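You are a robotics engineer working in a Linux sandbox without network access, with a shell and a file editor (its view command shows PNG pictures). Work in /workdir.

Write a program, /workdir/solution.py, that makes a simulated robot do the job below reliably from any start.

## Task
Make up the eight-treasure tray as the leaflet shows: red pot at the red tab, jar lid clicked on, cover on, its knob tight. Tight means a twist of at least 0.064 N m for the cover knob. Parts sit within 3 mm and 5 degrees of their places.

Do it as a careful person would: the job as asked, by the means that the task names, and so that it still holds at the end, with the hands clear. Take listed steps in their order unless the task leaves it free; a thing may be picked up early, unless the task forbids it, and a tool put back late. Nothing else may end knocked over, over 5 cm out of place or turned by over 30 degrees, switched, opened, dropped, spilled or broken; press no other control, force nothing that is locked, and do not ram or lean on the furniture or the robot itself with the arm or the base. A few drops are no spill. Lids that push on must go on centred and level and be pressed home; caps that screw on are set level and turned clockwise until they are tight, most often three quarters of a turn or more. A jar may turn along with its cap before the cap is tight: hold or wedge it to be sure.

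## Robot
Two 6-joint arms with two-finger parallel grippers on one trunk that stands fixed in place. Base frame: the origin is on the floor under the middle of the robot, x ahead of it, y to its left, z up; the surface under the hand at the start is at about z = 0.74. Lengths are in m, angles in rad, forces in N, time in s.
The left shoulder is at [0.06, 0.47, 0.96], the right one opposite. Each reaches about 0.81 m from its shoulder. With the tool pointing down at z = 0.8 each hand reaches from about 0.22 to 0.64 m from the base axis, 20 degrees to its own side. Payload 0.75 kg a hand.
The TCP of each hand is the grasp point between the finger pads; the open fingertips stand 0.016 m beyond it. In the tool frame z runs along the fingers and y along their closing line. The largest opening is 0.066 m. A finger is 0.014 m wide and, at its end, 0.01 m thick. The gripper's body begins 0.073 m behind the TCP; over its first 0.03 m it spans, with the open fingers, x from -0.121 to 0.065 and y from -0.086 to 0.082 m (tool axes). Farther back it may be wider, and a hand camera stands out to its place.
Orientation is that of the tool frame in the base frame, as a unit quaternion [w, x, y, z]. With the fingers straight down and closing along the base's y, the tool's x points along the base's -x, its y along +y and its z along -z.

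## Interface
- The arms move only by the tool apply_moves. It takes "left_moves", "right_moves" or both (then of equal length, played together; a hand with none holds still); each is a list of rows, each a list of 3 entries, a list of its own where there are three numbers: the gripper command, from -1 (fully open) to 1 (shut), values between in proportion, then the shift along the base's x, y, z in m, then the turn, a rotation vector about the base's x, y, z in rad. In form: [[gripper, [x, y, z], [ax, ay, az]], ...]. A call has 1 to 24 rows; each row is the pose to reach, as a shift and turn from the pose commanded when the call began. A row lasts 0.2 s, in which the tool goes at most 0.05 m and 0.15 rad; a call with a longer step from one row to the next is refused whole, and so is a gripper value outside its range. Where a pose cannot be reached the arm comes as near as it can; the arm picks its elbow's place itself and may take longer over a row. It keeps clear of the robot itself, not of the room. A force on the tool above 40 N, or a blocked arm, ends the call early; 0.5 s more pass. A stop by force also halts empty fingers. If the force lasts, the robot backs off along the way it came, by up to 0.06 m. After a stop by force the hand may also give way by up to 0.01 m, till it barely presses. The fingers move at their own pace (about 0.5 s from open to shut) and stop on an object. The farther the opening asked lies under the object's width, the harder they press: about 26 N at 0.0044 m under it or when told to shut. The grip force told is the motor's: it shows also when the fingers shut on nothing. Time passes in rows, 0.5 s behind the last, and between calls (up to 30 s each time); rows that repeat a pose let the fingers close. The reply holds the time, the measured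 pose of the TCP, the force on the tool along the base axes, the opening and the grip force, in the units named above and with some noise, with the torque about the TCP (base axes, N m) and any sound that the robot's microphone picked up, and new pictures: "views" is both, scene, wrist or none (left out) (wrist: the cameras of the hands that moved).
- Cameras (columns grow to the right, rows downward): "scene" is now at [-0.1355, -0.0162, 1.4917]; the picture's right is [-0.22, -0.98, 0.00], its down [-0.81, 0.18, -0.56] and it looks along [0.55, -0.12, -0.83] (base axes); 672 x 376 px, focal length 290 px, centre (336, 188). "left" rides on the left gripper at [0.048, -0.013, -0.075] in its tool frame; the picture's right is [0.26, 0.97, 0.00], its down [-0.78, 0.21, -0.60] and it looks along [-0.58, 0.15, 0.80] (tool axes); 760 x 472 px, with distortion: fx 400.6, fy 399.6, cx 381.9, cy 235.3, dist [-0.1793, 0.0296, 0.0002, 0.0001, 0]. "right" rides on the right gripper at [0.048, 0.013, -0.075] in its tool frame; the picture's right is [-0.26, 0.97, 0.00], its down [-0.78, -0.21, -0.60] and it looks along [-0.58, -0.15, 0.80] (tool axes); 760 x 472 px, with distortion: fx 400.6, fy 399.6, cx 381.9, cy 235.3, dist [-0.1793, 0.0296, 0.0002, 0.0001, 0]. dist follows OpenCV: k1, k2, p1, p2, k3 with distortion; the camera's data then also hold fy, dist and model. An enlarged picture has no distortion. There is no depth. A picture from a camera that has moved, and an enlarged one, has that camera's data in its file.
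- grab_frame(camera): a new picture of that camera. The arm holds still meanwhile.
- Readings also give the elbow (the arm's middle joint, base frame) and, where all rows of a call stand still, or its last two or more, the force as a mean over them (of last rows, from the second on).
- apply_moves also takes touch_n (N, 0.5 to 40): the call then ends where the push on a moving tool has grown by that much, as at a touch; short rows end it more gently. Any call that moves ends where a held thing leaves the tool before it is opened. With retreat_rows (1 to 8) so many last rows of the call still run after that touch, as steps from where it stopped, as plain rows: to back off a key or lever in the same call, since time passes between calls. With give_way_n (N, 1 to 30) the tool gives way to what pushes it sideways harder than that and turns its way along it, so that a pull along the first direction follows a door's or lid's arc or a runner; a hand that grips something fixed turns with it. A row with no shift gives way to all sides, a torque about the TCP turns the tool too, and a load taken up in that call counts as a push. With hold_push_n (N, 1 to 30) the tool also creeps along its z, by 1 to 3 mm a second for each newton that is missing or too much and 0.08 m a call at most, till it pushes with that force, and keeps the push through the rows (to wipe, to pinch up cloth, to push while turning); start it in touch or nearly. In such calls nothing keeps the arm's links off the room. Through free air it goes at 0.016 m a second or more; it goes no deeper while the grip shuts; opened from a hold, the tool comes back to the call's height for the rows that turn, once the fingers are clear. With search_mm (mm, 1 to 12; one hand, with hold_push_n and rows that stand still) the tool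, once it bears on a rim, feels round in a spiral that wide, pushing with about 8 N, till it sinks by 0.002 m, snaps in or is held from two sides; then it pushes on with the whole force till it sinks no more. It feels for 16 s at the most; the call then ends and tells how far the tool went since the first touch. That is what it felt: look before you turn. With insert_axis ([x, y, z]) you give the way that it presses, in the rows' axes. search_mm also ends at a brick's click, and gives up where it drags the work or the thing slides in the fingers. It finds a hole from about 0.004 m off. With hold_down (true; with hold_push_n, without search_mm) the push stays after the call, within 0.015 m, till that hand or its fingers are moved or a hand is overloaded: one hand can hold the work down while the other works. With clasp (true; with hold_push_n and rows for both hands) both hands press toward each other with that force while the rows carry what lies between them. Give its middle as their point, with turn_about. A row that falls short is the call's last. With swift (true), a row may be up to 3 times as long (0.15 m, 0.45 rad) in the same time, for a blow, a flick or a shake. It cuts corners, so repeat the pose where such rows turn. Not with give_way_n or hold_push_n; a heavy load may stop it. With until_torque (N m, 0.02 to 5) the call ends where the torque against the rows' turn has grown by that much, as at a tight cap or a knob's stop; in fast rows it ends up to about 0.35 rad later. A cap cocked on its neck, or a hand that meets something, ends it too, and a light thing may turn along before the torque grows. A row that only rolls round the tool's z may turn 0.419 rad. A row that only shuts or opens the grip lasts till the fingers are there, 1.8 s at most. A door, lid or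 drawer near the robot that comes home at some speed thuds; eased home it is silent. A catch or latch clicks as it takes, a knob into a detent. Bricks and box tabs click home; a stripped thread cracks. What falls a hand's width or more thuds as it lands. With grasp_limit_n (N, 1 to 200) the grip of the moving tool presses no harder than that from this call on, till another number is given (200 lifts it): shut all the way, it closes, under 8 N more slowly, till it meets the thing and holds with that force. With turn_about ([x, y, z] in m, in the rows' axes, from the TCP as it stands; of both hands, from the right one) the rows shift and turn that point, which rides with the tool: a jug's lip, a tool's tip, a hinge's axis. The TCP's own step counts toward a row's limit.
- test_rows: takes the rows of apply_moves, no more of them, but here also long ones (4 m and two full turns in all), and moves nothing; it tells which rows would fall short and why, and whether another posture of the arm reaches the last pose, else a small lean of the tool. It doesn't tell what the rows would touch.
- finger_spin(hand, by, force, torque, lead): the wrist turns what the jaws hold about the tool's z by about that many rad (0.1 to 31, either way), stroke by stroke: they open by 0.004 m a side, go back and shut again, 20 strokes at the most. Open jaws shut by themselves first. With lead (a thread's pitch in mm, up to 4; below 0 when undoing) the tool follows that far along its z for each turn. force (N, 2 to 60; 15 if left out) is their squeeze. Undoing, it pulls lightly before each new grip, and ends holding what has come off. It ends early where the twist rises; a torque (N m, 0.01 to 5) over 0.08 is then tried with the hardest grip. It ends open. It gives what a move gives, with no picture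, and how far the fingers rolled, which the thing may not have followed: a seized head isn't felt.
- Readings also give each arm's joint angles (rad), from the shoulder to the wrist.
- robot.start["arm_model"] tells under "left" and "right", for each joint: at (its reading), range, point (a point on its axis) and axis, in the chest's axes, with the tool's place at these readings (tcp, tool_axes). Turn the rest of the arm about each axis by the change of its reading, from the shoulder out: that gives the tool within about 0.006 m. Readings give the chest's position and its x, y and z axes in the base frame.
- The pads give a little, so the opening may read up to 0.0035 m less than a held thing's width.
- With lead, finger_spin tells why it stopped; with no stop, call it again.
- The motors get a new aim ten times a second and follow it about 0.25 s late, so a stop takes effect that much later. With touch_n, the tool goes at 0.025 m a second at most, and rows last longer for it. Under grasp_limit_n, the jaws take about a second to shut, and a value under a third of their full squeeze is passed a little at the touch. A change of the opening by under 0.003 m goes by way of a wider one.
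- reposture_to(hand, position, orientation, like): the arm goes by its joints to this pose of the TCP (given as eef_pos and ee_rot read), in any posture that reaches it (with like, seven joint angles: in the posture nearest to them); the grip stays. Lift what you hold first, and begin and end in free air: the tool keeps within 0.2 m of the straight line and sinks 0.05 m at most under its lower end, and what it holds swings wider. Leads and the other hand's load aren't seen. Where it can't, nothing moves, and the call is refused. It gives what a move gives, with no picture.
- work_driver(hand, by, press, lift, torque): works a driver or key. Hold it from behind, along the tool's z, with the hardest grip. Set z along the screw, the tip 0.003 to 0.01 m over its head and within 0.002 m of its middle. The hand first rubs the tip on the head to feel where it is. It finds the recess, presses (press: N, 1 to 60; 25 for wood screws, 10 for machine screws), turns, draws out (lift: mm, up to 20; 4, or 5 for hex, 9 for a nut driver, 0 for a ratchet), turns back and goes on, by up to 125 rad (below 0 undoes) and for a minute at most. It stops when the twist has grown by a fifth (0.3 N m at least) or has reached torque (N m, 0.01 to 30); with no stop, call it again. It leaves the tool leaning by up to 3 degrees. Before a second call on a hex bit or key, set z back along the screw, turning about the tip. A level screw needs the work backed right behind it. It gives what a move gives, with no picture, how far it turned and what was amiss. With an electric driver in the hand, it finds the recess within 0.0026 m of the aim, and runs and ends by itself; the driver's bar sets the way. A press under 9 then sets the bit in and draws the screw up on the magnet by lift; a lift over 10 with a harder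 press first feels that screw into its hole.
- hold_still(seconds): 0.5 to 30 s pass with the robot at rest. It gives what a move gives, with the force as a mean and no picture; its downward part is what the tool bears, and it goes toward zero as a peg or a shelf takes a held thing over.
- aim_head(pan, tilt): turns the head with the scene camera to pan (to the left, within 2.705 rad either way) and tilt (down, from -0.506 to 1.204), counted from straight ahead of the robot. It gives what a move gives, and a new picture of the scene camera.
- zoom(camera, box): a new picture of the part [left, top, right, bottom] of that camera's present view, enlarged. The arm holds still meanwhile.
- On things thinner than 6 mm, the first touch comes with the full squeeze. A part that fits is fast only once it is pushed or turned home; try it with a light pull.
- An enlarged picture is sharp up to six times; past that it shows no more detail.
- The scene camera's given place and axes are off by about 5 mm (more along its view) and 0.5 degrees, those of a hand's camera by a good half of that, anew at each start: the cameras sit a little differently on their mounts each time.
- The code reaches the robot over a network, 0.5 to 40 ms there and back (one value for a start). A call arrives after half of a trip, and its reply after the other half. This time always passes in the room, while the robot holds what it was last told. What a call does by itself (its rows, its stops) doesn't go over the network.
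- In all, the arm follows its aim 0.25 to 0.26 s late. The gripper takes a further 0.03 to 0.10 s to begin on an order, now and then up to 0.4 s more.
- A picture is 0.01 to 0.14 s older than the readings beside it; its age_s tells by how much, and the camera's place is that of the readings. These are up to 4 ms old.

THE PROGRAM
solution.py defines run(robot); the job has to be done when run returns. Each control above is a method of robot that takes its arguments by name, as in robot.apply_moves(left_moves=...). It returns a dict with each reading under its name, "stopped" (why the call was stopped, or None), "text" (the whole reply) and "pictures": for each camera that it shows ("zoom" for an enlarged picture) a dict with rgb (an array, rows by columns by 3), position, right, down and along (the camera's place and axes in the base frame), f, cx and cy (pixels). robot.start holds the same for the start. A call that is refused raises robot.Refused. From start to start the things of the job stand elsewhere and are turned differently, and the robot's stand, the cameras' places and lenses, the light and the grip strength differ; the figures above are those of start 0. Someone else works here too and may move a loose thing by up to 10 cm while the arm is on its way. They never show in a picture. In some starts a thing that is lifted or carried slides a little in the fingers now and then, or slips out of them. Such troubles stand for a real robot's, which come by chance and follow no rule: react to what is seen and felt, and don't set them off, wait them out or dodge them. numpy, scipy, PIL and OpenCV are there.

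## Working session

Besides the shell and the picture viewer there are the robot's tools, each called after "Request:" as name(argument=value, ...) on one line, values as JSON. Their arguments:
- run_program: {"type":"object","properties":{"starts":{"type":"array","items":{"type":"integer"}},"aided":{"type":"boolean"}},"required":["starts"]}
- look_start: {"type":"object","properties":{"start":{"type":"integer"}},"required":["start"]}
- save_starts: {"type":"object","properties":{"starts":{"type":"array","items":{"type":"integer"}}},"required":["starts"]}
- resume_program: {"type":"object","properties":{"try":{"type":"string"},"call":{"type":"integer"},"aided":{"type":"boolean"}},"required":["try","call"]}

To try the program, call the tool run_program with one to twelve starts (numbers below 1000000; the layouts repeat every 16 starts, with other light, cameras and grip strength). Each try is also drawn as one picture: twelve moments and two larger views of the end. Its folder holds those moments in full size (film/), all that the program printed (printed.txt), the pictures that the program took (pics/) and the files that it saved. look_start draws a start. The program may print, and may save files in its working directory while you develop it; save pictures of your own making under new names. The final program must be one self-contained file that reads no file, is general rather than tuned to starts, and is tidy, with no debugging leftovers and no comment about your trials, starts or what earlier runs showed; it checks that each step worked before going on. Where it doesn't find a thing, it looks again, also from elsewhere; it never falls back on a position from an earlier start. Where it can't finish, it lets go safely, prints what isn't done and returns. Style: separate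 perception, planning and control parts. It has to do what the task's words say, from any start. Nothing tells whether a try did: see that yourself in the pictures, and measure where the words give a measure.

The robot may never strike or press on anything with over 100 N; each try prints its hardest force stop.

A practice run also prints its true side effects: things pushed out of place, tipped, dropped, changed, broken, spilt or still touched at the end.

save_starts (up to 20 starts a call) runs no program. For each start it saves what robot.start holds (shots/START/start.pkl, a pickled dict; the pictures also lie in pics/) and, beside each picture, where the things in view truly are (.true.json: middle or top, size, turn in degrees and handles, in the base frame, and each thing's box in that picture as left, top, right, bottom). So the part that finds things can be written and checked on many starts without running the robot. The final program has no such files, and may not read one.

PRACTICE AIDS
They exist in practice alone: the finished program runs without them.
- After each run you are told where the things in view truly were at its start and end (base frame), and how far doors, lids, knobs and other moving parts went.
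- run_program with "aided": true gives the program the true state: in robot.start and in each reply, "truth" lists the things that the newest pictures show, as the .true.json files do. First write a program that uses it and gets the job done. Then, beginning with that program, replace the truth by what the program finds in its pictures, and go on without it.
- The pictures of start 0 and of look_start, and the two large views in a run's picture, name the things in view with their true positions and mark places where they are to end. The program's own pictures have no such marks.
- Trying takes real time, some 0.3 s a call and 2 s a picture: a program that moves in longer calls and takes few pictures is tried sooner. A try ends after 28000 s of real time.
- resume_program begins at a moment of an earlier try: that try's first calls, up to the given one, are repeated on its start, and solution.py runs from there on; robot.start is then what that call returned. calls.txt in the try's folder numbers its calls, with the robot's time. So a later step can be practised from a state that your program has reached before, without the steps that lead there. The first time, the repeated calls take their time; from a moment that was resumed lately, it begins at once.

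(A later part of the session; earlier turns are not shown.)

```bash
cd /workdir && cat src/20_vision.py src/22_things.py
```

```text
# ======================================================================================================
# Perception: pictures, edges and the fit of models to them
# ======================================================================================================

# paint: hue and its tolerance (degrees), least saturation, most saturation
PAINTS = {
    "red": (1, 12, 0.2, 2), "teal": (176, 16, 0.2, 2), "orange": (23, 9, 0.25, 2), "purple": (277, 18, 0.2, 2),
    "yellow": (48, 9, 0.25, 2), "blue": (224, 16, 0.2, 2), "pink": (336, 14, 0.16, 0.7), "green": (125, 24, 0.2, 2),
    "gold": (43, 13, 0.3, 2), "trim": (40, 18, 0.25, 2),
}


def ramp(values, low, high):
    return np.clip((values - low) / (high - low), 0, 1)


def white_of(rgb):
    """The colour of the light, from the picture's light and nearly grey parts."""
    pixels = rgb[::3, ::3].reshape(-1, 3).astype(np.float32) + 1
    pixels = pixels[pixels.max(axis=1) < 250]
    white = np.ones(3, np.float32)
    for spread in (0.4, 0.2, 0.1):
        balanced = pixels / white
        level = balanced.mean(axis=1)
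        grey = np.ptp(balanced, axis=1) < spread * level
        if grey.sum() < 200:
            break
        grey &= level >= 0.7 * np.percentile(level[grey], 90)
        white = np.median(pixels[grey], axis=0)
    return np.maximum(white, 30)


class Body:
    """Something whose pose is sought. `doubt` is the covariance of the pose (3 shifts and 3 turns along the base axes,
    about the pivot), or None if it is known. A body with a `carrier` moves along with that other body."""

    def __init__(self, pose, shape=None, doubt=None, pivot=None):
        self.pose, self.shape, self.doubt, self.pivot = pose, shape, doubt, pivot
        self.carrier = self.covariance = None


class View:
    """A picture with its lens; `camera` is the Body of the camera that took it."""

    def __init__(self, picture, camera, white=None):
        self.camera = camera
        self.focal = np.array([picture["f"], picture.get("fy", picture["f"])])
        self.centre = np.array([picture["cx"], picture["cy"]]) - 0.5
        self.dist = picture.get("dist")
        self.white = white_of(picture["rgb"]) if white is None else white
        self.image = cv2.GaussianBlur(picture["rgb"].astype(np.float32) / self.white.astype(np.float32), (0, 0), 0.7)
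        self.size = np.array(self.image.shape[1::-1])
        self.hsv = cv2.cvtColor(self.image, cv2.COLOR_RGB2HSV)
        self.blind = np.zeros(self.image.shape[:2], np.uint8)
        self.maps = {}

    @property
    def eye(self):
        return self.camera.pose[:3, 3]

    def project(self, points):
        """Pixels of points; those that the lens cannot show come out far outside the picture."""
        local = (np.asarray(points) - self.eye) @ self.camera.pose[:3, :3]
        plane = local[..., :2] / np.maximum(local[..., 2:], 1e-4)
        if self.dist is not None:
            k1, k2, p1, p2, k3 = self.dist
            x, y = plane[..., 0], plane[..., 1]
            r2 = np.minimum(x * x + y * y, 2.5)
            gain = 1 + r2 * (k1 + r2 * (k2 + r2 * k3))
            plane = np.stack([x * gain + 2 * p1 * x * y + p2 * (r2 + 2 * x * x),
                              y * gain + 2 * p2 * x * y + p1 * (r2 + 2 * y * y)], axis=-1)
        return plane * self.focal + self.centre

    def ray(self, pixel):
        plane = (np.asarray(pixel, float) - self.centre) / self.focal
        if self.dist is not None:
            plane = cv2.undistortPoints(plane.reshape(1, 1, 2), np.eye(3), np.asarray(self.dist, float)).ravel()
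        return self.camera.pose[:3, :3] @ unit(np.r_[plane, 1.0])

    def on_level(self, pixel, z):
        ray = self.ray(pixel)
        return self.eye + ray * (z - self.eye[2]) / min(ray[2], -1e-3)

    def holds(self, pixels, margin=0.0):
        """Which pixels lie in the picture and are not blanked out."""
        columns, rows = np.moveaxis(np.clip(pixels.round(), 0, self.size - 1).astype(int), -1, 0)
        return np.all((pixels >= margin) & (pixels <= self.size - 1 - margin), axis=-1) & (self.blind[rows, columns] == 0)

    def may_show(self, body):
        pixels = self.project(carry(body.pose, body.shape.hull.corners))
        return np.all(pixels.max(axis=0) > 0) and np.all(pixels.min(axis=0) < self.size)

    def silhouette(self, pose, solids, margin):
        """A mask of what convex solids cover in the picture, grown by a margin in pixels."""
        mask = np.zeros_like(self.blind)
        for solid in solids:
            points = carry(pose, solid.corners)
            points = points[(points - self.eye) @ self.camera.pose[:3, 2] > 0.005]
            if len(points) >= 3:
                outline = cv2.convexHull(np.clip(self.project(points), -2e4, 2e4).round().astype(np.int32))
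                cv2.fillConvexPoly(mask, outline, 1)
                cv2.polylines(mask, [outline], True, 1, 2 * margin + 1)
        return mask

    def paint_map(self, paint):
        """How well each pixel matches a paint, from 0 to 1."""
        if paint not in self.maps:
            hue, saturation, value = cv2.split(self.hsv)
            if paint == "black":
                match = ramp(value, 0.62, 0.42) * ramp(saturation * value, 0.2, 0.1)
            elif paint == "white":
                match = ramp(value, 0.45, 0.7) * ramp(saturation, 0.32, 0.18)
            else:
                middle, tolerance, low, high = PAINTS[paint]
                match = (ramp(np.abs(wrapped(hue - middle, 360)), 1.5 * tolerance, 0.75 * tolerance)
                         * ramp(saturation, low - 0.1, low + 0.1) * ramp(saturation, high + 0.08, high - 0.08)
                         * ramp(value, 0.14, 0.3))
            if paint == "trim":
                blue = self.image[..., 2]
                match = np.maximum(match, ramp(blue / (cv2.morphologyEx(blue, cv2.MORPH_CLOSE, np.ones((11, 11))) + 0.01), 0.88, 0.72))
            self.maps[paint] = match.astype(np.float32)
        return self.maps[paint]


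def sampled(image, pixels):
    pixels = pixels.astype(np.float32)
    return cv2.remap(image, pixels[..., 0], pixels[..., 1], cv2.INTER_LINEAR, borderMode=cv2.BORDER_REPLICATE)


class Sighting:
    """The edges of one body that should show in one view, and the places where the picture has such edges."""

    def __init__(self, view, body, others):
        self.view, self.body = view, body
        eye = carry(inverse(body.pose), view.eye)
        parts = [part for part in body.shape.solids + body.shape.borders if part.paint]
        outlines = [part.outline(eye) for part in parts]
        edges = np.concatenate(outlines)
        paints = np.concatenate([[part.paint] * len(outline) for part, outline in zip(parts, outlines)])
        lighter = np.concatenate([np.full(len(outline), isinstance(part, Border))
                                  for part, outline in zip(parts, outlines)])
        shown = view.holds(view.project(carry(body.pose, edges[:, 0])), 4)
        shown &= np.abs(np.einsum("nj,nj->n", edges[:, 1], unit(eye - edges[:, 0]))) < 0.97
        self.edges, self.paints, self.lighter = edges[shown], paints[shown], lighter[shown]
        if len(self.edges):
            shown = ~self.hidden(eye, others)
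            self.edges, self.paints, self.lighter = self.edges[shown], self.paints[shown], self.lighter[shown]
        self.pixels, self.normals = self.in_picture()
        self.offsets = self.strengths = None

    def hidden(self, eye, others):
        """Which edges are hidden, or have the same paint of the same body behind them."""
        points = self.edges[:, 0]
        sight = unit(points - eye)
        across = unit(np.cross(self.edges[:, 1], sight))
        beside = points - 0.0008 * across * np.sign(np.einsum("nj,nj->n", across, self.edges[:, 2]))[:, None]
        hidden = np.zeros(len(points), bool)
        for solid in self.body.shape.solids:
            hidden |= solid.cuts(points, eye, -0.0002)
            alike = (self.paints == solid.paint) & ~self.lighter
            if alike.any():
                hidden[alike] |= solid.cuts(beside[alike] + 0.3 * sight[alike], eye, -0.0001)
        for other in others:
            if other is not self.body:
                into = inverse(other.pose) @ self.body.pose
                starts, end = carry(into, points - 0.002 * sight), carry(into, eye)
                if other.shape.hull.cuts(starts, end, 0.0005).any():
                    for solid in other.shape.solids:
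                        hidden |= solid.cuts(starts, end, 0.0005)
        return hidden

    def in_picture(self):
        """The edges' pixels and their outward normals in the picture."""
        point, direction, inward = self.edges.transpose(1, 0, 2)
        pixels, ahead, inside = self.view.project(
            carry(self.body.pose, np.stack([point, point + 1e-4 * direction, point + 1e-4 * inward])))
        normals = unit((ahead - pixels)[:, ::-1] * [1, -1])
        return pixels, normals * np.where(np.einsum("nj,nj->n", normals, inside - pixels) > 0, -1, 1)[:, None]

    def contrast(self, shifts, reach):
        """For each shift of the whole outline in the picture: how much better its inside matches than its outside."""
        total = np.zeros(len(shifts))
        for paint in set(self.paints):
            chosen = np.flatnonzero(self.paints == paint)
            chosen, count = chosen[::1 + len(chosen) // 200], len(chosen)
            pixels, step = self.pixels[chosen] + shifts[:, None], reach * self.normals[chosen]
            match, value = self.view.paint_map(paint), self.view.hsv[..., 2]
            inside, outside = sampled(match, pixels - step), sampled(match, pixels + step)
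            lighter = inside * np.clip(4 * (sampled(value, pixels - step) - sampled(value, pixels + step)), -1, 1)
            total += count * np.where(self.lighter[chosen], 0.6 * lighter, inside - outside).mean(axis=1)
        return total

    def search(self, reach):
        """Finds, across each edge and within a reach in pixels, the three best matching steps in the picture."""
        steps = np.arange(-reach - 2.5, reach + 2.75, 0.5)
        line = self.pixels[:, None] + steps[None, :, None] * self.normals[:, None]
        sideways = self.normals[:, None, ::-1] * [1, -1]
        colours = sum(sampled(self.view.image, line + k * sideways) for k in (-1.2, 0, 1.2)) / 3
        match = np.zeros(line.shape[:2], np.float32)
        for paint in set(self.paints):
            match[self.paints == paint] = sampled(self.view.paint_map(paint), line[self.paints == paint])
        change = colours[:, 2:-6] - colours[:, 6:-2]
        slope = np.linalg.norm(colours[:, 3:-5] - colours[:, 5:-3], axis=2)
        inside, outside = np.maximum(match[:, :-8], match[:, 1:-7]), match[:, 8:]
        size = np.linalg.norm(change, axis=2)
        quality = inside * np.where(self.lighter[:, None], ramp(change.max(axis=2), 0.015, 0.08)
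                                    * (change.max(axis=2) > -change.min(axis=2)),
                                    ramp(size, 0.03, 0.16) * (1 - 0.8 * ramp(outside, 0.4, 0.9)))
        left, middle, right = slope[:, :-2], slope[:, 1:-1], slope[:, 2:]
        quality = quality[:, 1:-1] * ((middle >= left) & (middle > right))
        quality *= ramp(middle / ((middle * (quality > 0.3)).max(axis=1, keepdims=True) + 1e-9), 0.15, 0.5)
        places = steps[5:-5] + 0.25 * np.clip((left - right) / np.minimum(left - 2 * middle + right, -1e-9), -1, 1)
        best = np.argsort(-quality, axis=1)[:, :3]
        self.offsets, self.strengths = np.take_along_axis(places, best, 1), np.take_along_axis(quality, best, 1)

    def misses(self, scale):
        """Each edge's distance in pixels to the step that suits it best, and the weight which that step gets."""
        points = carry(self.body.pose, self.edges[:, 0])
        moved = np.einsum("nj,nj->n", self.view.project(points) - self.pixels, self.normals)
        misses = self.offsets - moved[:, None]
        weights = self.strengths / (1 + (misses / scale) ** 2) ** 2
        best = weights.argmax(axis=1)[:, None]
        return np.take_along_axis(misses, best, 1)[:, 0], np.take_along_axis(weights, best, 1)[:, 0]

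    def gradients(self):
        """The edges' points, and how their pixels move along the normals when the points move."""
        points = carry(self.body.pose, self.edges[:, 0])
        moved = self.view.project(points + 1e-5 * np.eye(3)[:, None]) - self.view.project(points)
        return points, np.einsum("knj,nj->nk", moved, self.normals) / 1e-5

    def found(self):
        """How many of the edges have a step right where they should be."""
        misses, weights = self.misses(2.0)
        return int(np.sum((np.abs(misses) < 1.3) & (weights > 0.15)))


class Fit:
    """Moves bodies and cameras, as far as their doubt allows, until the bodies' edges lie on the pictures' edges."""

    PIXEL_NOISE, FEWEST_EDGES = 1.5, 20

    def __init__(self, views, sought, others=(), ignored=(), fixed_cameras=False):
        self.views, self.sought, self.ignored = list(views), list(sought), ignored
        self.others = self.sought + [body for body in others if body not in self.sought]
        cameras = [] if fixed_cameras else {id(view.camera): view.camera for view in self.views}.values()
        self.free = [body for body in (*cameras, *self.sought) if body.doubt is not None]
        self.origins = [body.pose for body in self.free]
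        self.pivots = [self.pivot_of(body) for body in self.free]
        self.twists = np.zeros((len(self.free), 6))
        self.sightings = []

    @staticmethod
    def pivot_of(body):
        return body.pose[:3, 3] if body.pivot is None else body.pivot

    def sight(self):
        self.sightings = [Sighting(view, body, self.others) for view in self.views for body in self.sought
                          if body not in self.ignored and view.may_show(body)]
        self.sightings = [sighting for sighting in self.sightings if len(sighting.edges) >= 4]

    def solve(self, equations):
        """One Gauss-Newton step on (sighting, misses, weights) triples."""
        size = 6 * len(self.free)
        if not size:
            return
        normal = block_diag(*[np.linalg.inv(body.doubt) for body in self.free])
        pull = -normal @ self.twists.ravel()
        for sighting, misses, weights in equations:
            points, gradients = sighting.gradients()
            jacobian = np.zeros((len(points), size))
            for body, sign in ((sighting.body, 1), (sighting.body.carrier, 1), (sighting.view.camera, -1)):
                if body in self.free:
                    k = self.free.index(body)
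                    arms = points - self.pivots[k] - self.twists[k, :3]
                    jacobian[:, 6 * k:6 * k + 6] += sign * np.hstack([gradients, np.cross(arms, gradients)])
            weighted = jacobian.T * weights / self.PIXEL_NOISE ** 2
            normal += weighted @ jacobian
            pull += weighted @ misses
        covariance = np.linalg.inv(normal)
        self.start_from(self.twists + (covariance @ pull).reshape(-1, 6))
        for k, body in enumerate(self.free):
            body.covariance = covariance[6 * k:6 * k + 6, 6 * k:6 * k + 6]

    def start_from(self, twists):
        """Moves each free body by a twist from where it was at first."""
        self.twists = twists
        for k, body in enumerate(self.free):
            body.pose = twisted(self.origins[k], twists[k], self.pivots[k])
            if body.carrier in self.free:
                j = self.free.index(body.carrier)
                body.pose = twisted(body.pose, twists[j], self.pivots[j])
        return self

    def slide(self, groups, reach):
        """Coarse start: for each (view, bodies) group, finds the shift in the picture, of up to `reach` pixels, that
        suits the bodies' outlines best, and moves what is free by that much."""
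        self.sight()
        equations = []
        for view, bodies in groups:
            sightings = [s for s in self.sightings if s.view is view and s.body in bodies]
            count = sum(len(sighting.edges) for sighting in sightings)
            if count < self.FEWEST_EDGES:
                continue
            best = np.zeros(2)
            for span, step in ((reach, max(2.0, reach / 16)), (4.0, 1.0)):
                shifts = best + np.mgrid[-span:span + 0.1:step, -span:span + 0.1:step].reshape(2, -1).T
                scores = sum(sighting.contrast(shifts, 1.5 + step / 2) for sighting in sightings)
                best = shifts[np.argmax(scores * (1 - 0.25 * np.linalg.norm(shifts, axis=1) / reach))]
            if scores.max() > 0.08 * count:
                equations += [(s, s.normals @ best, np.full(len(s.edges), 0.2)) for s in sightings]
        if equations:
            self.solve(equations)
        return self

    def refine(self, reaches=(9, 5, 3)):
        for reach in reaches:
            self.sight()
            for sighting in self.sightings:
                sighting.search(reach)
            for scale in (0.9, 0.6, 0.45, 0.35):
                self.solve([(s, *s.misses(scale * reach)) for s in self.sightings])
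        return self

    def undo(self):
        for body, origin in zip(self.free, self.origins):
            body.pose = origin

    def expected(self, *bodies):
        """How many of the bodies' edges should show."""
        return sum(len(sighting.edges) for sighting in self.sightings if sighting.body in bodies)

    def support(self, *bodies):
        """How many of the bodies' edges were found, and which share of those that should show."""
        found = sum(sighting.found() for sighting in self.sightings if sighting.body in bodies)
        return found, found / max(1, self.expected(*bodies))

# ======================================================================================================
# The things of the job
# ======================================================================================================

def level_doubt(shift, turn):
    return np.diag([shift, shift, 1e-5, 1e-5, 1e-5, turn]) ** 2


def free_doubt(shift, turn):
    return np.diag([shift] * 3 + [turn] * 3) ** 2


def doubt_along(shift):
    return np.outer(np.r_[shift, 0, 0, 0], np.r_[shift, 0, 0, 0])


RESTING, SOUGHT = level_doubt(0.001, 1 * DEG), level_doubt(0.008, 6 * DEG)
SEATED, UNSETTLED = level_doubt(0.0003, 0.3 * DEG), free_doubt(0.0025, 2 * DEG)
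ASKEW = free_doubt(0.006, 6 * DEG)


def held_doubt(tool):
    """Between the fingers a thing slides and swivels more easily than it gives way along their closing line."""
    axes = block_diag(tool[:3, :3], tool[:3, :3])
    return axes @ np.diag([0.003, 0.001, 0.003, 0.5 * DEG, 1.5 * DEG, 0.7 * DEG]) ** 2 @ axes.T


class Handle:
    """Where a thing is gripped: above `place`, whose z is the lowest that the fingertips may come, with the fingers
    closing across one of the `widths`, which are spread evenly round the thing, starting along its y. The open fingers
    leave `play` on either side."""

    def __init__(self, place, widths, play):
        self.place, self.widths, self.play = np.array(place, float), widths, play
        self.widest_gap = min(WIDEST_GAP, max(widths) + 2 * play)


class Thing(Body):
    """`period` is the turn after which it looks the same (0: round), and `blot` the paint, width and height of the
    patch of colour by which it is first found. `depth` is how far it sinks into or over something at its place."""

    def __init__(self, name, shape, period, blot, handle, depth=0.0):
        super().__init__(None, shape, RESTING)
        self.name, self.period, self.blot, self.handle, self.depth = name, period, blot, handle, depth
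        self.height, self.placed = shape.hull.corners[:, 2].max(), False

    @property
    def askew(self):
        """Whether it lies anywhere but upright on the table or in its place."""
        return not self.placed and (tilt_of(self.pose) > 3 * DEG or self.pose[2, 3] > TABLE_Z + 0.003)

    def clearance(self):
        """How far the fingertips must rise from its handle to be well over it."""
        return self.corners()[:, 2].max() - carry(self.pose, self.handle.place)[2] + 0.008

    def corners(self):
        return carry(self.pose, self.shape.hull.corners)

    def base_points(self):
        """Points spread over its underside, in its own frame."""
        outline = cv2.convexHull(self.shape.hull.corners[:, :2].astype(np.float32))[:, 0]
        rim = np.vstack([np.linspace(a, b, 1 + int(length(b - a) / 0.02), endpoint=False)
                         for a, b in zip(outline, np.roll(outline, -1, axis=0))])
        return np.vstack([np.c_[share * rim, np.zeros(len(rim))] for share in (1, 0.6)] + [np.zeros(3)])


class Kit:
    """The things of the job, and their places in the tray as the leaflet shows them."""

    def __init__(self):
        self.tray = Thing("tray", tray_shape(), np.pi / 4, ("black", 0.22, 0.015), Handle((0, 0.1125, 0.014), [0.009] * 2, 0.008))
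        self.pots = [Thing(f"{paint} pot", pot_shape(paint), 2 * np.pi, (paint, 0.07, 0.022),
                           Handle((-0.0075, 0, 0.036), [0.012, 0.024] * 2, 0.008), TRAY_LIP - TRAY_FLOOR) for paint in POT_ORDER]
        self.jar = Thing("seed jar", jar_shape(), 0, ("red", 0.034, 0.040), Handle((0, 0, 0.022), [0.056] * 24, 0.006),
                         TRAY_RIDGE - TRAY_FLOOR)
        self.lid = Thing("jar lid", lid_shape(), 0, ("gold", 0.056, 0.008), Handle((0, 0, 0.0015), [0.057] * 24, 0.006),
                         JAR_TOP - LID_SEAT)
        self.cover = Thing("cover", cover_shape(), np.pi / 4, ("gold", 0.028, COVER_DISC),
                           Handle((0, 0, COVER_DISC + 0.0005), [0.004] * 24, 0.008), 0.018)
        self.knob = Thing("cover knob", knob_shape(), 0, ("red", 0.03, 0.02), Handle((0, 0, 0.011), [0.029] * 24, 0.007),
                          COVER_STUD - COVER_DISC - KNOB_PERCH)
        self.things = [self.tray, *self.pots, self.cover, self.jar, self.lid, self.knob]
        self.sequence = [self.jar, self.lid, *self.pots, self.cover, self.knob]

    def found(self):
        return [thing for thing in self.things if thing.pose is not None]

    def contents(self, thing):
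        return [content for content in self.sequence if content.placed and thing is self.tray]

    def mirroring(self):
        """What mirrors its neighbours in the tray too much to be told from them."""
        return [thing for thing in (self.jar, self.lid) if thing.placed]

    def put(self, thing, pose):
        """Takes note of a thing's new pose; what is in the tray goes along with it."""
        for content in self.contents(thing):
            content.pose = pose @ inverse(thing.pose) @ content.pose
        thing.pose = pose

    def place_of(self, thing):
        if thing in self.pots:
            compartment = turned(self.tray.pose, self.pots.index(thing) * np.pi / 4)
            return compartment @ pose_of([POT_RADIUS, 0, TRAY_FLOOR], rot_z(np.pi))
        base, height = {self.jar: (self.tray, TRAY_FLOOR), self.lid: (self.jar, LID_SEAT),
                        self.cover: (self.tray, COVER_SEAT), self.knob: (self.cover, COVER_DISC + KNOB_PERCH)}[thing]
        under = base.pose if base is self.tray or base.placed else self.place_of(base)
        return pose_of(carry(under, height * UP), self.tray.pose[:3, :3])

    def sits(self, thing):
        """Whether a thing is in its place. Until it is pressed home the lid may lean a little."""
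        offset = inverse(self.place_of(thing)) @ thing.pose
        lowest = -0.003 - THREAD_LENGTH * (thing is self.knob)
        return (length(offset[:2, 3]) < 0.003 and lowest < offset[2, 3] < 0.003 and tilt_of(offset) < (8 if thing is self.lid else 4) * DEG
                and (not thing.period or abs(wrapped(yaw_of(offset), thing.period)) < 4 * DEG))

    def seat(self, thing):
        """Takes note that a thing is in its place, and so level and at a known height; only the knob's may differ."""
        height = thing.pose[2, 3] if thing is self.knob else self.place_of(thing)[2, 3]
        thing.pose, thing.placed = pose_of([*thing.pose[:2, 3], height], rot_z(yaw_of(thing.pose))), True

    def knob_travel(self):
        return self.place_of(self.knob)[2, 3] - self.knob.pose[2, 3]
```

```bash
cd /workdir && cat src/24_search.py src/26_calibration.py src/28_eyes.py
```

```text
# ======================================================================================================
# Perception: finding things, and what else stands on the table
# ======================================================================================================

WORK_AREA = np.array([[0.15, -0.7], [0.9, 0.7]])


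def table_grid(cell):
    xs, ys = (np.arange(low, high, cell) for low, high in WORK_AREA.T)
    return np.stack(np.meshgrid(xs, ys, [TABLE_Z], indexing="ij"), axis=-1)[:, :, 0]


def blots(view, thing):
    """The places where a view has a patch of the thing's colour and size, each with its score."""
    paint, width, height = thing.blot
    cell = max(0.003, width / 25)
    grid = table_grid(cell)
    pixels = view.project(grid + height * UP)
    shown = view.holds(pixels)
    match = sampled(view.paint_map(paint), pixels) * shown
    if paint != "black":
        match *= ramp(sampled(view.hsv[..., 2], pixels), 0.0, 0.7)
    score = cv2.GaussianBlur(match, (0, 0), width / cell / 4) - cv2.GaussianBlur(match, (0, 0), width / cell / 1.5)
    peaks = (score == cv2.dilate(score, np.ones((9, 9)))) & (score > 0.06) & shown
    return zip(score[peaks], grid[peaks])


def upright_ways(thing):
    return [rot_z(yaw) for yaw in np.arange(0, thing.period or 0.1, min(15 * DEG, thing.period / 6) or 1)]


def fallen_ways(thing):
    """Rotations in which a thing may have come to rest after a fall: level, leaning on something or on its side."""
    leans = [rot_of(lean * DEG * axis) for lean, count in ((12, 6), (28, 9)) for axis in ring(1, 0, count)]
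    ways = [lean @ way for lean in [np.eye(3), *leans] for way in upright_ways(thing)]
    if thing.height > 0.25 * thing.blot[1] and thing.period in (0, 2 * np.pi):
        sides = (0, 67.5, -67.5, 180) if thing.period else (0,)
        ways += [rot_z(yaw * DEG) @ rot_y(np.pi / 2) @ rot_z(-side * DEG) for side in sides for yaw in range(0, 360, 15)]
    return ways


def fitted_near(view, thing, place, others, fallen):
    """Tries the thing's model, turned every way, near a place. Gives the best pose and the share of its edges found."""
    reach = (0.004 + 0.2 * thing.blot[1]) * view.focal[0] / length(place - view.eye)
    step = max(2.0, reach / 7)
    shifts = np.mgrid[-reach:reach + 0.1:step, -reach:reach + 0.1:step].reshape(2, -1).T
    blot, sight = thing.blot[2] * UP, unit(place - view.eye)
    doubt = free_doubt(0.008, 8 * DEG) + doubt_along(0.02 * sight) if fallen else SOUGHT + doubt_along(0.01 * sight)
    on_others = fallen and any(cv2.pointPolygonTest(footprint(other), place[:2], True) > -0.01 for other in others)
    trials = []
    for way in fallen_ways(thing) if fallen else upright_ways(thing):
        height = TABLE_Z + 0.02 * on_others - ((thing.shape.hull.corners - blot) @ way[2]).min()
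        body = Body(pose_of(view.on_level(view.project(place + blot), height) - way @ blot, way), thing.shape, doubt)
        sighting = Sighting(view, body, [] if fallen else others)
        if len(sighting.edges) >= 15:
            trials.append((sighting.contrast(shifts, 1.5 + step / 2).max() / len(sighting.edges), body))
    best = (None, 0.0)
    for contrast, body in sorted(trials, key=lambda trial: -trial[0])[:12 if fallen else 5 if thing.period > np.pi else 1]:
        if contrast > 0.05:
            fit = Fit([view], [body], others, fixed_cameras=True).slide([(view, [body])], reach)
            found, share = fit.refine((12, 7, 4, 3) if fallen else (7, 4, 3)).support(body)
            whole = np.mean(view.holds(view.project(carry(body.pose, thing.shape.hull.corners))))
            if found >= 15 and share * np.sqrt(whole) > best[1]:
                best = (come_to_rest(view, body), share * np.sqrt(whole))
    return best


def come_to_rest(view, body):
    """The pose of a body that one view has fitted, moved along the line of sight onto the table if it is close to it."""
    place = body.pose[:3, 3]
    height = carry(body.pose, body.shape.hull.corners)[:, 2].min() - TABLE_Z
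    if tilt_of(body.pose) < 0.1 * DEG or tilt_of(body.pose) < 4 * DEG and height < 0.004:
        return standing(view.on_level(view.project(place), TABLE_Z), yaw_of(body.pose))
    return body.pose if height > 0.004 else pose_of(view.on_level(view.project(place), place[2] - height), body.pose[:3, :3])


def locate(thing, views, others, near=None, fallen=False):
    """Where the thing stands on the table according to the views, if given not far from a place; or None. If it may have
    fallen, it is also looked for on top of other things, leaning and on its side."""
    taken = [] if fallen else [footprint(other) for other in others]
    leads = [(score, place, view) for view in views for score, place in blots(view, thing)
             if (near is None or length((place - near)[:2]) < 0.15)
             and all(cv2.pointPolygonTest(outline, place[:2], False) < 0 for outline in taken)]
    best, best_share = None, 0.5
    for _, place, view in sorted(leads, key=lambda lead: -lead[0])[:6 if fallen else 30]:
        pose, share = fitted_near(view, thing, place, others, fallen)
        if share > best_share:
            best, best_share = pose, share
        if best_share > 0.8:
            break
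    return best, best_share


def footprint(thing):
    return cv2.convexHull(thing.corners()[:, :2].astype(np.float32))


def tab_turn(tray, views, others):
    """The turn that brings the tray's x to its red tab, or None if no tab shows."""
    scores = np.zeros(8)
    for view in views:
        red = view.paint_map("red").copy()
        for other in others:
            red *= 1 - view.silhouette(other.pose, other.shape.solids, 1)
        pixels = view.project([carry(turned(tray.pose, k * np.pi / 4), TRAY_TAB) for k in range(8)])
        scores = np.maximum(scores, (sampled(red, pixels) * view.holds(pixels)).mean(axis=1))
    return scores.argmax() * np.pi / 4 if scores.max() > 0.2 else None


def foreign_heights(views, things, cell):
    """How tall anything that is not part of the job can be at each place of the table: as tall as the upright above
    that place stays on dark or coloured parts of the pictures."""
    grid, rises = table_grid(cell), np.arange(0, 0.151, 0.005)
    foreign, bare = np.zeros((2, len(rises), *grid.shape[:2]), bool)
    for view in views:
        known = np.any([view.silhouette(thing.pose, [thing.shape.hull], 4) for thing in things], axis=0)
        marked = ((view.hsv[..., 1] > 0.25) | (view.hsv[..., 2] < 0.6)) & ~known
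        marked = cv2.morphologyEx(marked.astype(np.uint8), cv2.MORPH_CLOSE, np.ones((13, 13)))
        for k, rise in enumerate(rises):
            pixels = view.project(grid + rise * UP)
            shown = view.holds(pixels)
            hit = sampled(marked, pixels) > 0
            foreign[k] |= shown & hit
            bare[k] |= shown & ~hit
    standing_part = np.logical_and.accumulate(foreign | ~bare & (rises > 0)[:, None, None], axis=0)
    heights = np.max((standing_part & foreign) * rises[:, None, None], axis=0)
    heights[grid[..., 0] < min(thing.corners()[:, 0].min() for thing in things)] = 0
    return cv2.morphologyEx(heights.astype(np.float32), cv2.MORPH_OPEN, np.ones((2, 2)))


class Calibration:
    """How an arm's true tool pose differs from what its joints read; a Kalman filter learns it from the hand camera.

    The state holds lasting joint offsets, a twist of the whole arm about its shoulder, joint offsets that change with
    the posture, and a twist at the tool that holds only close to the last look.
    """

    SPREAD = np.r_[0.015, 0.025, 0.03, 0.04, 0.05, 0.05, [0.006] * 3, [0.006] * 3,
                   0.002, 0.004, 0.005, 0.008, 0.008, 0.008, [0.0008] * 3, [0.003] * 3]
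    FADING = np.repeat([0.0, 0.0, 1.0, 4.0], 6)  # for each rad that the joints move

    def __init__(self, chain):
        self.chain, self.last_joints = chain, np.zeros(6)
        self.state, self.covariance = np.zeros(24), np.diag(self.SPREAD ** 2)

    def parts(self):
        lasting, whole, changing, local = self.state.reshape(4, 6)
        return twisted(np.eye(4), whole, self.chain.shoulder), lasting + changing, twisted(np.eye(4), local, np.zeros(3))

    def true_pose(self, joints):
        whole, offsets, local = self.parts()
        return whole @ self.chain.pose(joints + offsets) @ local

    def joints_for(self, poses):
        whole, offsets, local = self.parts()
        return self.chain.solve(inverse(whole) @ poses @ inverse(local)) - offsets

    def effects(self, joints):
        """How the tool twists with each entry of the state."""
        pose, jacobian, whole = self.true_pose(joints), self.chain.jacobian(joints + self.parts()[1]), np.eye(6)
        whole[:3, 3:] = np.cross(np.eye(3), pose[:3, 3] - self.chain.shoulder).T
        return np.hstack([jacobian, whole, jacobian, block_diag(pose[:3, :3], pose[:3, :3])])

    def doubt_at(self, joints):
        """Moves the filter on to a posture, and gives the covariance of the tool's pose there."""
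        kept = np.exp(-self.FADING * (0.02 + length(joints - self.last_joints)))
        self.covariance = self.covariance * np.outer(kept, kept) + np.diag((1 - kept ** 2) * self.SPREAD ** 2)
        self.last_joints, effects = joints, self.effects(joints)
        return effects @ self.covariance @ effects.T

    def learn(self, seen_pose, seen_doubt):
        """Takes in the tool's pose as a fit has found it, starting from the last doubt given."""
        effects = self.effects(self.last_joints)
        doubt = effects @ self.covariance @ effects.T
        gain = self.covariance @ effects.T @ np.linalg.inv(doubt)
        for _ in range(2):
            self.state += gain @ twist_between(self.true_pose(self.last_joints), seen_pose)
        self.covariance -= gain @ (doubt - seen_doubt) @ gain.T


# ======================================================================================================
# Perception: looking with the head and with the hands
# ======================================================================================================

def camera_pose(picture):
    axes = np.array([picture["right"], picture["down"], picture["along"]]).T
    return pose_of(picture["position"], Rotation.from_matrix(axes).as_matrix())


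class Eyes:
    """Keeps the poses of the kit's things, and the arms' calibration, in line with what the cameras show."""

    FOREIGN_CELL = 0.004

    def __init__(self, link, kit):
        self.link, self.kit = link, kit
        self.head = self.head_picture = self.hand_view = None
        self.foreign = np.zeros(table_grid(self.FOREIGN_CELL).shape[:2], np.float32)

    def aim_head(self, pan, tilt):
        self.head_picture = self.link.call("aim_head", pan=pan, tilt=tilt)["pictures"]["scene"]
        pose = camera_pose(self.head_picture)
        self.head = Body(pose, doubt=free_doubt(0.006, 0.01) + doubt_along(0.012 * pose[:3, 2]))

    def close_up(self, middle, reach_x, reach_y):
        """An enlarged view from the head of a part of the table."""
        whole = View(self.head_picture, self.head)
        pixels = np.clip(whole.project(box((-reach_x, reach_x), (-reach_y, reach_y), (0.02,)) + [*middle[:2], TABLE_Z]), 0, whole.size)
        corners = [*np.floor(pixels.min(axis=0)), *np.ceil(pixels.max(axis=0))]
        picture = self.link.call("zoom", camera="scene", box=[int(corner) for corner in corners])["pictures"]["zoom"]
        return View(picture, self.head)

    def survey(self):
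        """With the arms out of the way, looks over the whole table and finds whatever is not where it was."""
        kit = self.kit
        views = [self.close_up((x, y), 0.18, 0.33) for x in (0.36, 0.64) for y in (0.29, -0.29)]
        unconfirmed = self.unconfirmed(views)
        self.find([thing for thing in kit.things if thing.pose is None or thing in unconfirmed], views)
        if kit.found():
            self.fit_from_head(views)
            self.foreign = foreign_heights(views, kit.found(), self.FOREIGN_CELL)

    def glance(self, middle):
        """Checks from the head on what stands round a place. Gives the things that it finds elsewhere than they were."""
        view, moved = self.close_up(middle, 0.2, 0.28), []
        for thing in self.unconfirmed([view]):
            pose, _ = self.locate(thing, [view], near=thing.pose[:3, 3])
            if pose is not None and length((pose - thing.pose)[:3, 3]) > 0.008:
                self.kit.put(thing, pose)
                moved.append(thing)
        return moved

    def find(self, things, views):
        """Looks for things anew: first as they stand on the table, then as they may lie after a fall."""
        kit, shares = self.kit, {}
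        for thing in things:
            if not kit.contents(thing):
                thing.pose = None
        for thing in things:
            pose, shares[thing] = self.locate(thing, views)
            if pose is not None:
                kit.put(thing, pose)
        for thing in things:
            if thing is not kit.tray and shares[thing] < 0.8:
                pose, share = self.locate(thing, views, fallen=True)
                if share > shares[thing] + 0.1:
                    thing.pose = pose

    def locate(self, thing, views, **options):
        others = [other for other in self.kit.found() if other is not thing and other not in self.kit.contents(thing)]
        pose, share = locate(thing, views, others, **options)
        if thing is self.kit.tray and pose is not None:
            turn = tab_turn(Body(pose), views, others)
            pose = None if turn is None else turned(pose, turn)
        return pose, share

    def unconfirmed(self, views):
        """The things outside the tray, or the tray itself, that should show in views from the head and do not."""
        if not self.kit.found():
            return []
        fit = self.fit_from_head(views)
        things = [group[0] for group in self.groups(fit.sought) if fit.expected(*group) >= 25 and fit.support(*group)[1] < 0.5]
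        head = self.head.pose
        fit.undo()
        self.head.pose = head
        return things

    def fit_from_head(self, views):
        things = self.doubt(self.kit.found(), [thing for thing in self.kit.found() if not thing.placed])
        fit = Fit(views, things, ignored=self.kit.mirroring())
        return fit.slide([(view, group) for view in views for group in self.groups(things)], 8).refine((5, 3))

    def doubt(self, things, doubtful):
        for thing in things:
            thing.carrier, thing.pivot = self.kit.tray if thing.placed else None, None
            if thing in doubtful:
                thing.doubt = UNSETTLED if thing.placed else ASKEW if thing.askew else SOUGHT
            else:
                thing.doubt = SEATED if thing.placed else RESTING
        return things

    @staticmethod
    def groups(things):
        """The things, with those together that move together."""
        return [[thing for thing in things if leader in (thing, thing.carrier)] for leader in things if leader.carrier not in things]

    def find_mount(self, arm):
        """Finds from the open fingertips how the camera sits on a hand. Tells whether they showed well enough."""
        picture = self.link.call("grab_frame", camera=arm.side)["pictures"][arm.side]
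        view = View(picture, Body(arm.mount, doubt=free_doubt(0.003, 0.004)))
        fingers = Body(np.eye(4), finger_shape(round(arm.gap, 4)))
        fit = Fit([view], [fingers]).slide([(view, [fingers])], 40).refine((15, 9, 5, 3))
        if fit.support(fingers)[1] > 0.88:
            arm.mount = view.camera.pose
        return arm.mount is view.camera.pose

    def look(self, arm, *doubtful):
        """Takes a picture with a hand's camera. The doubtful things may have moved a little. Gives the things that
        should show and do not."""
        picture = self.link.call("grab_frame", camera=arm.side)["pictures"][arm.side]
        tool, things = arm.tool, self.doubt(self.kit.found(), doubtful)
        view = self.hand_view = View(picture, Body(tool @ arm.mount, None, arm.calibration.doubt_at(arm.joints), tool[:3, 3]))
        view.blind = view.silhouette(tool, finger_shape(round(arm.gap, 3)).solids, 7)
        if arm.load:
            arm.load.pose, arm.load.carrier = tool @ arm.hold, view.camera
            arm.load.doubt, arm.load.pivot = held_doubt(tool), carry(tool, PAD)
        amiss = self.fit_from_hand(view, things, doubtful)
        arm.calibration.learn(view.camera.pose @ inverse(arm.mount), view.camera.covariance)
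        if arm.load and arm.load not in amiss:
            arm.hold = inverse(arm.tool) @ arm.load.pose
        return amiss

    def fit_from_hand(self, view, things, doubtful):
        """Fits the things as they are expected and, if that leaves anything unexplained, after a wider search. Gives
        the things that stay unexplained."""
        spread = np.sqrt(np.diag(view.camera.doubt))
        reach = min(110, 3 * view.focal[0] * (spread[:3].max() / 0.2 + spread[3:].max()))
        ignored, trials = [thing for thing in self.kit.mirroring() if thing not in doubtful], []
        for wide in (False, True):
            fit = Fit([view], things, ignored=ignored)
            if wide:
                self.search_widely(fit, reach, doubtful)
            fit.refine((9, 5, 3))
            shares = {group[0]: fit.support(*group)[1] for group in self.groups(things) + [[thing] for thing in doubtful if thing.placed]
                      if fit.expected(*group) >= 25}
            trials.append((fit.support(*things)[0], fit.twists, shares))
            fit.undo()
            if reach < 40 and min(shares.values(), default=1) > 0.7:
                break
        _, twists, shares = max(trials, key=lambda trial: trial[0])
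        amiss = [thing for thing, share in shares.items() if share < 0.35]
        self.fit = Fit([view], things, ignored=ignored + amiss).start_from(twists).refine((4, 3))
        return amiss

    def search_widely(self, fit, reach, doubtful):
        view, groups = fit.views[0], self.groups(fit.sought)
        while reach > 20:
            fit.slide([(view, [thing for thing in fit.sought if thing.carrier is not view.camera])], reach)
            reach /= 2.2
        fit.slide([(view, group) for group in groups], 12)
        fit.slide([(view, group) for group in groups if group[0] in doubtful or group[0].carrier is view.camera], 30)
```

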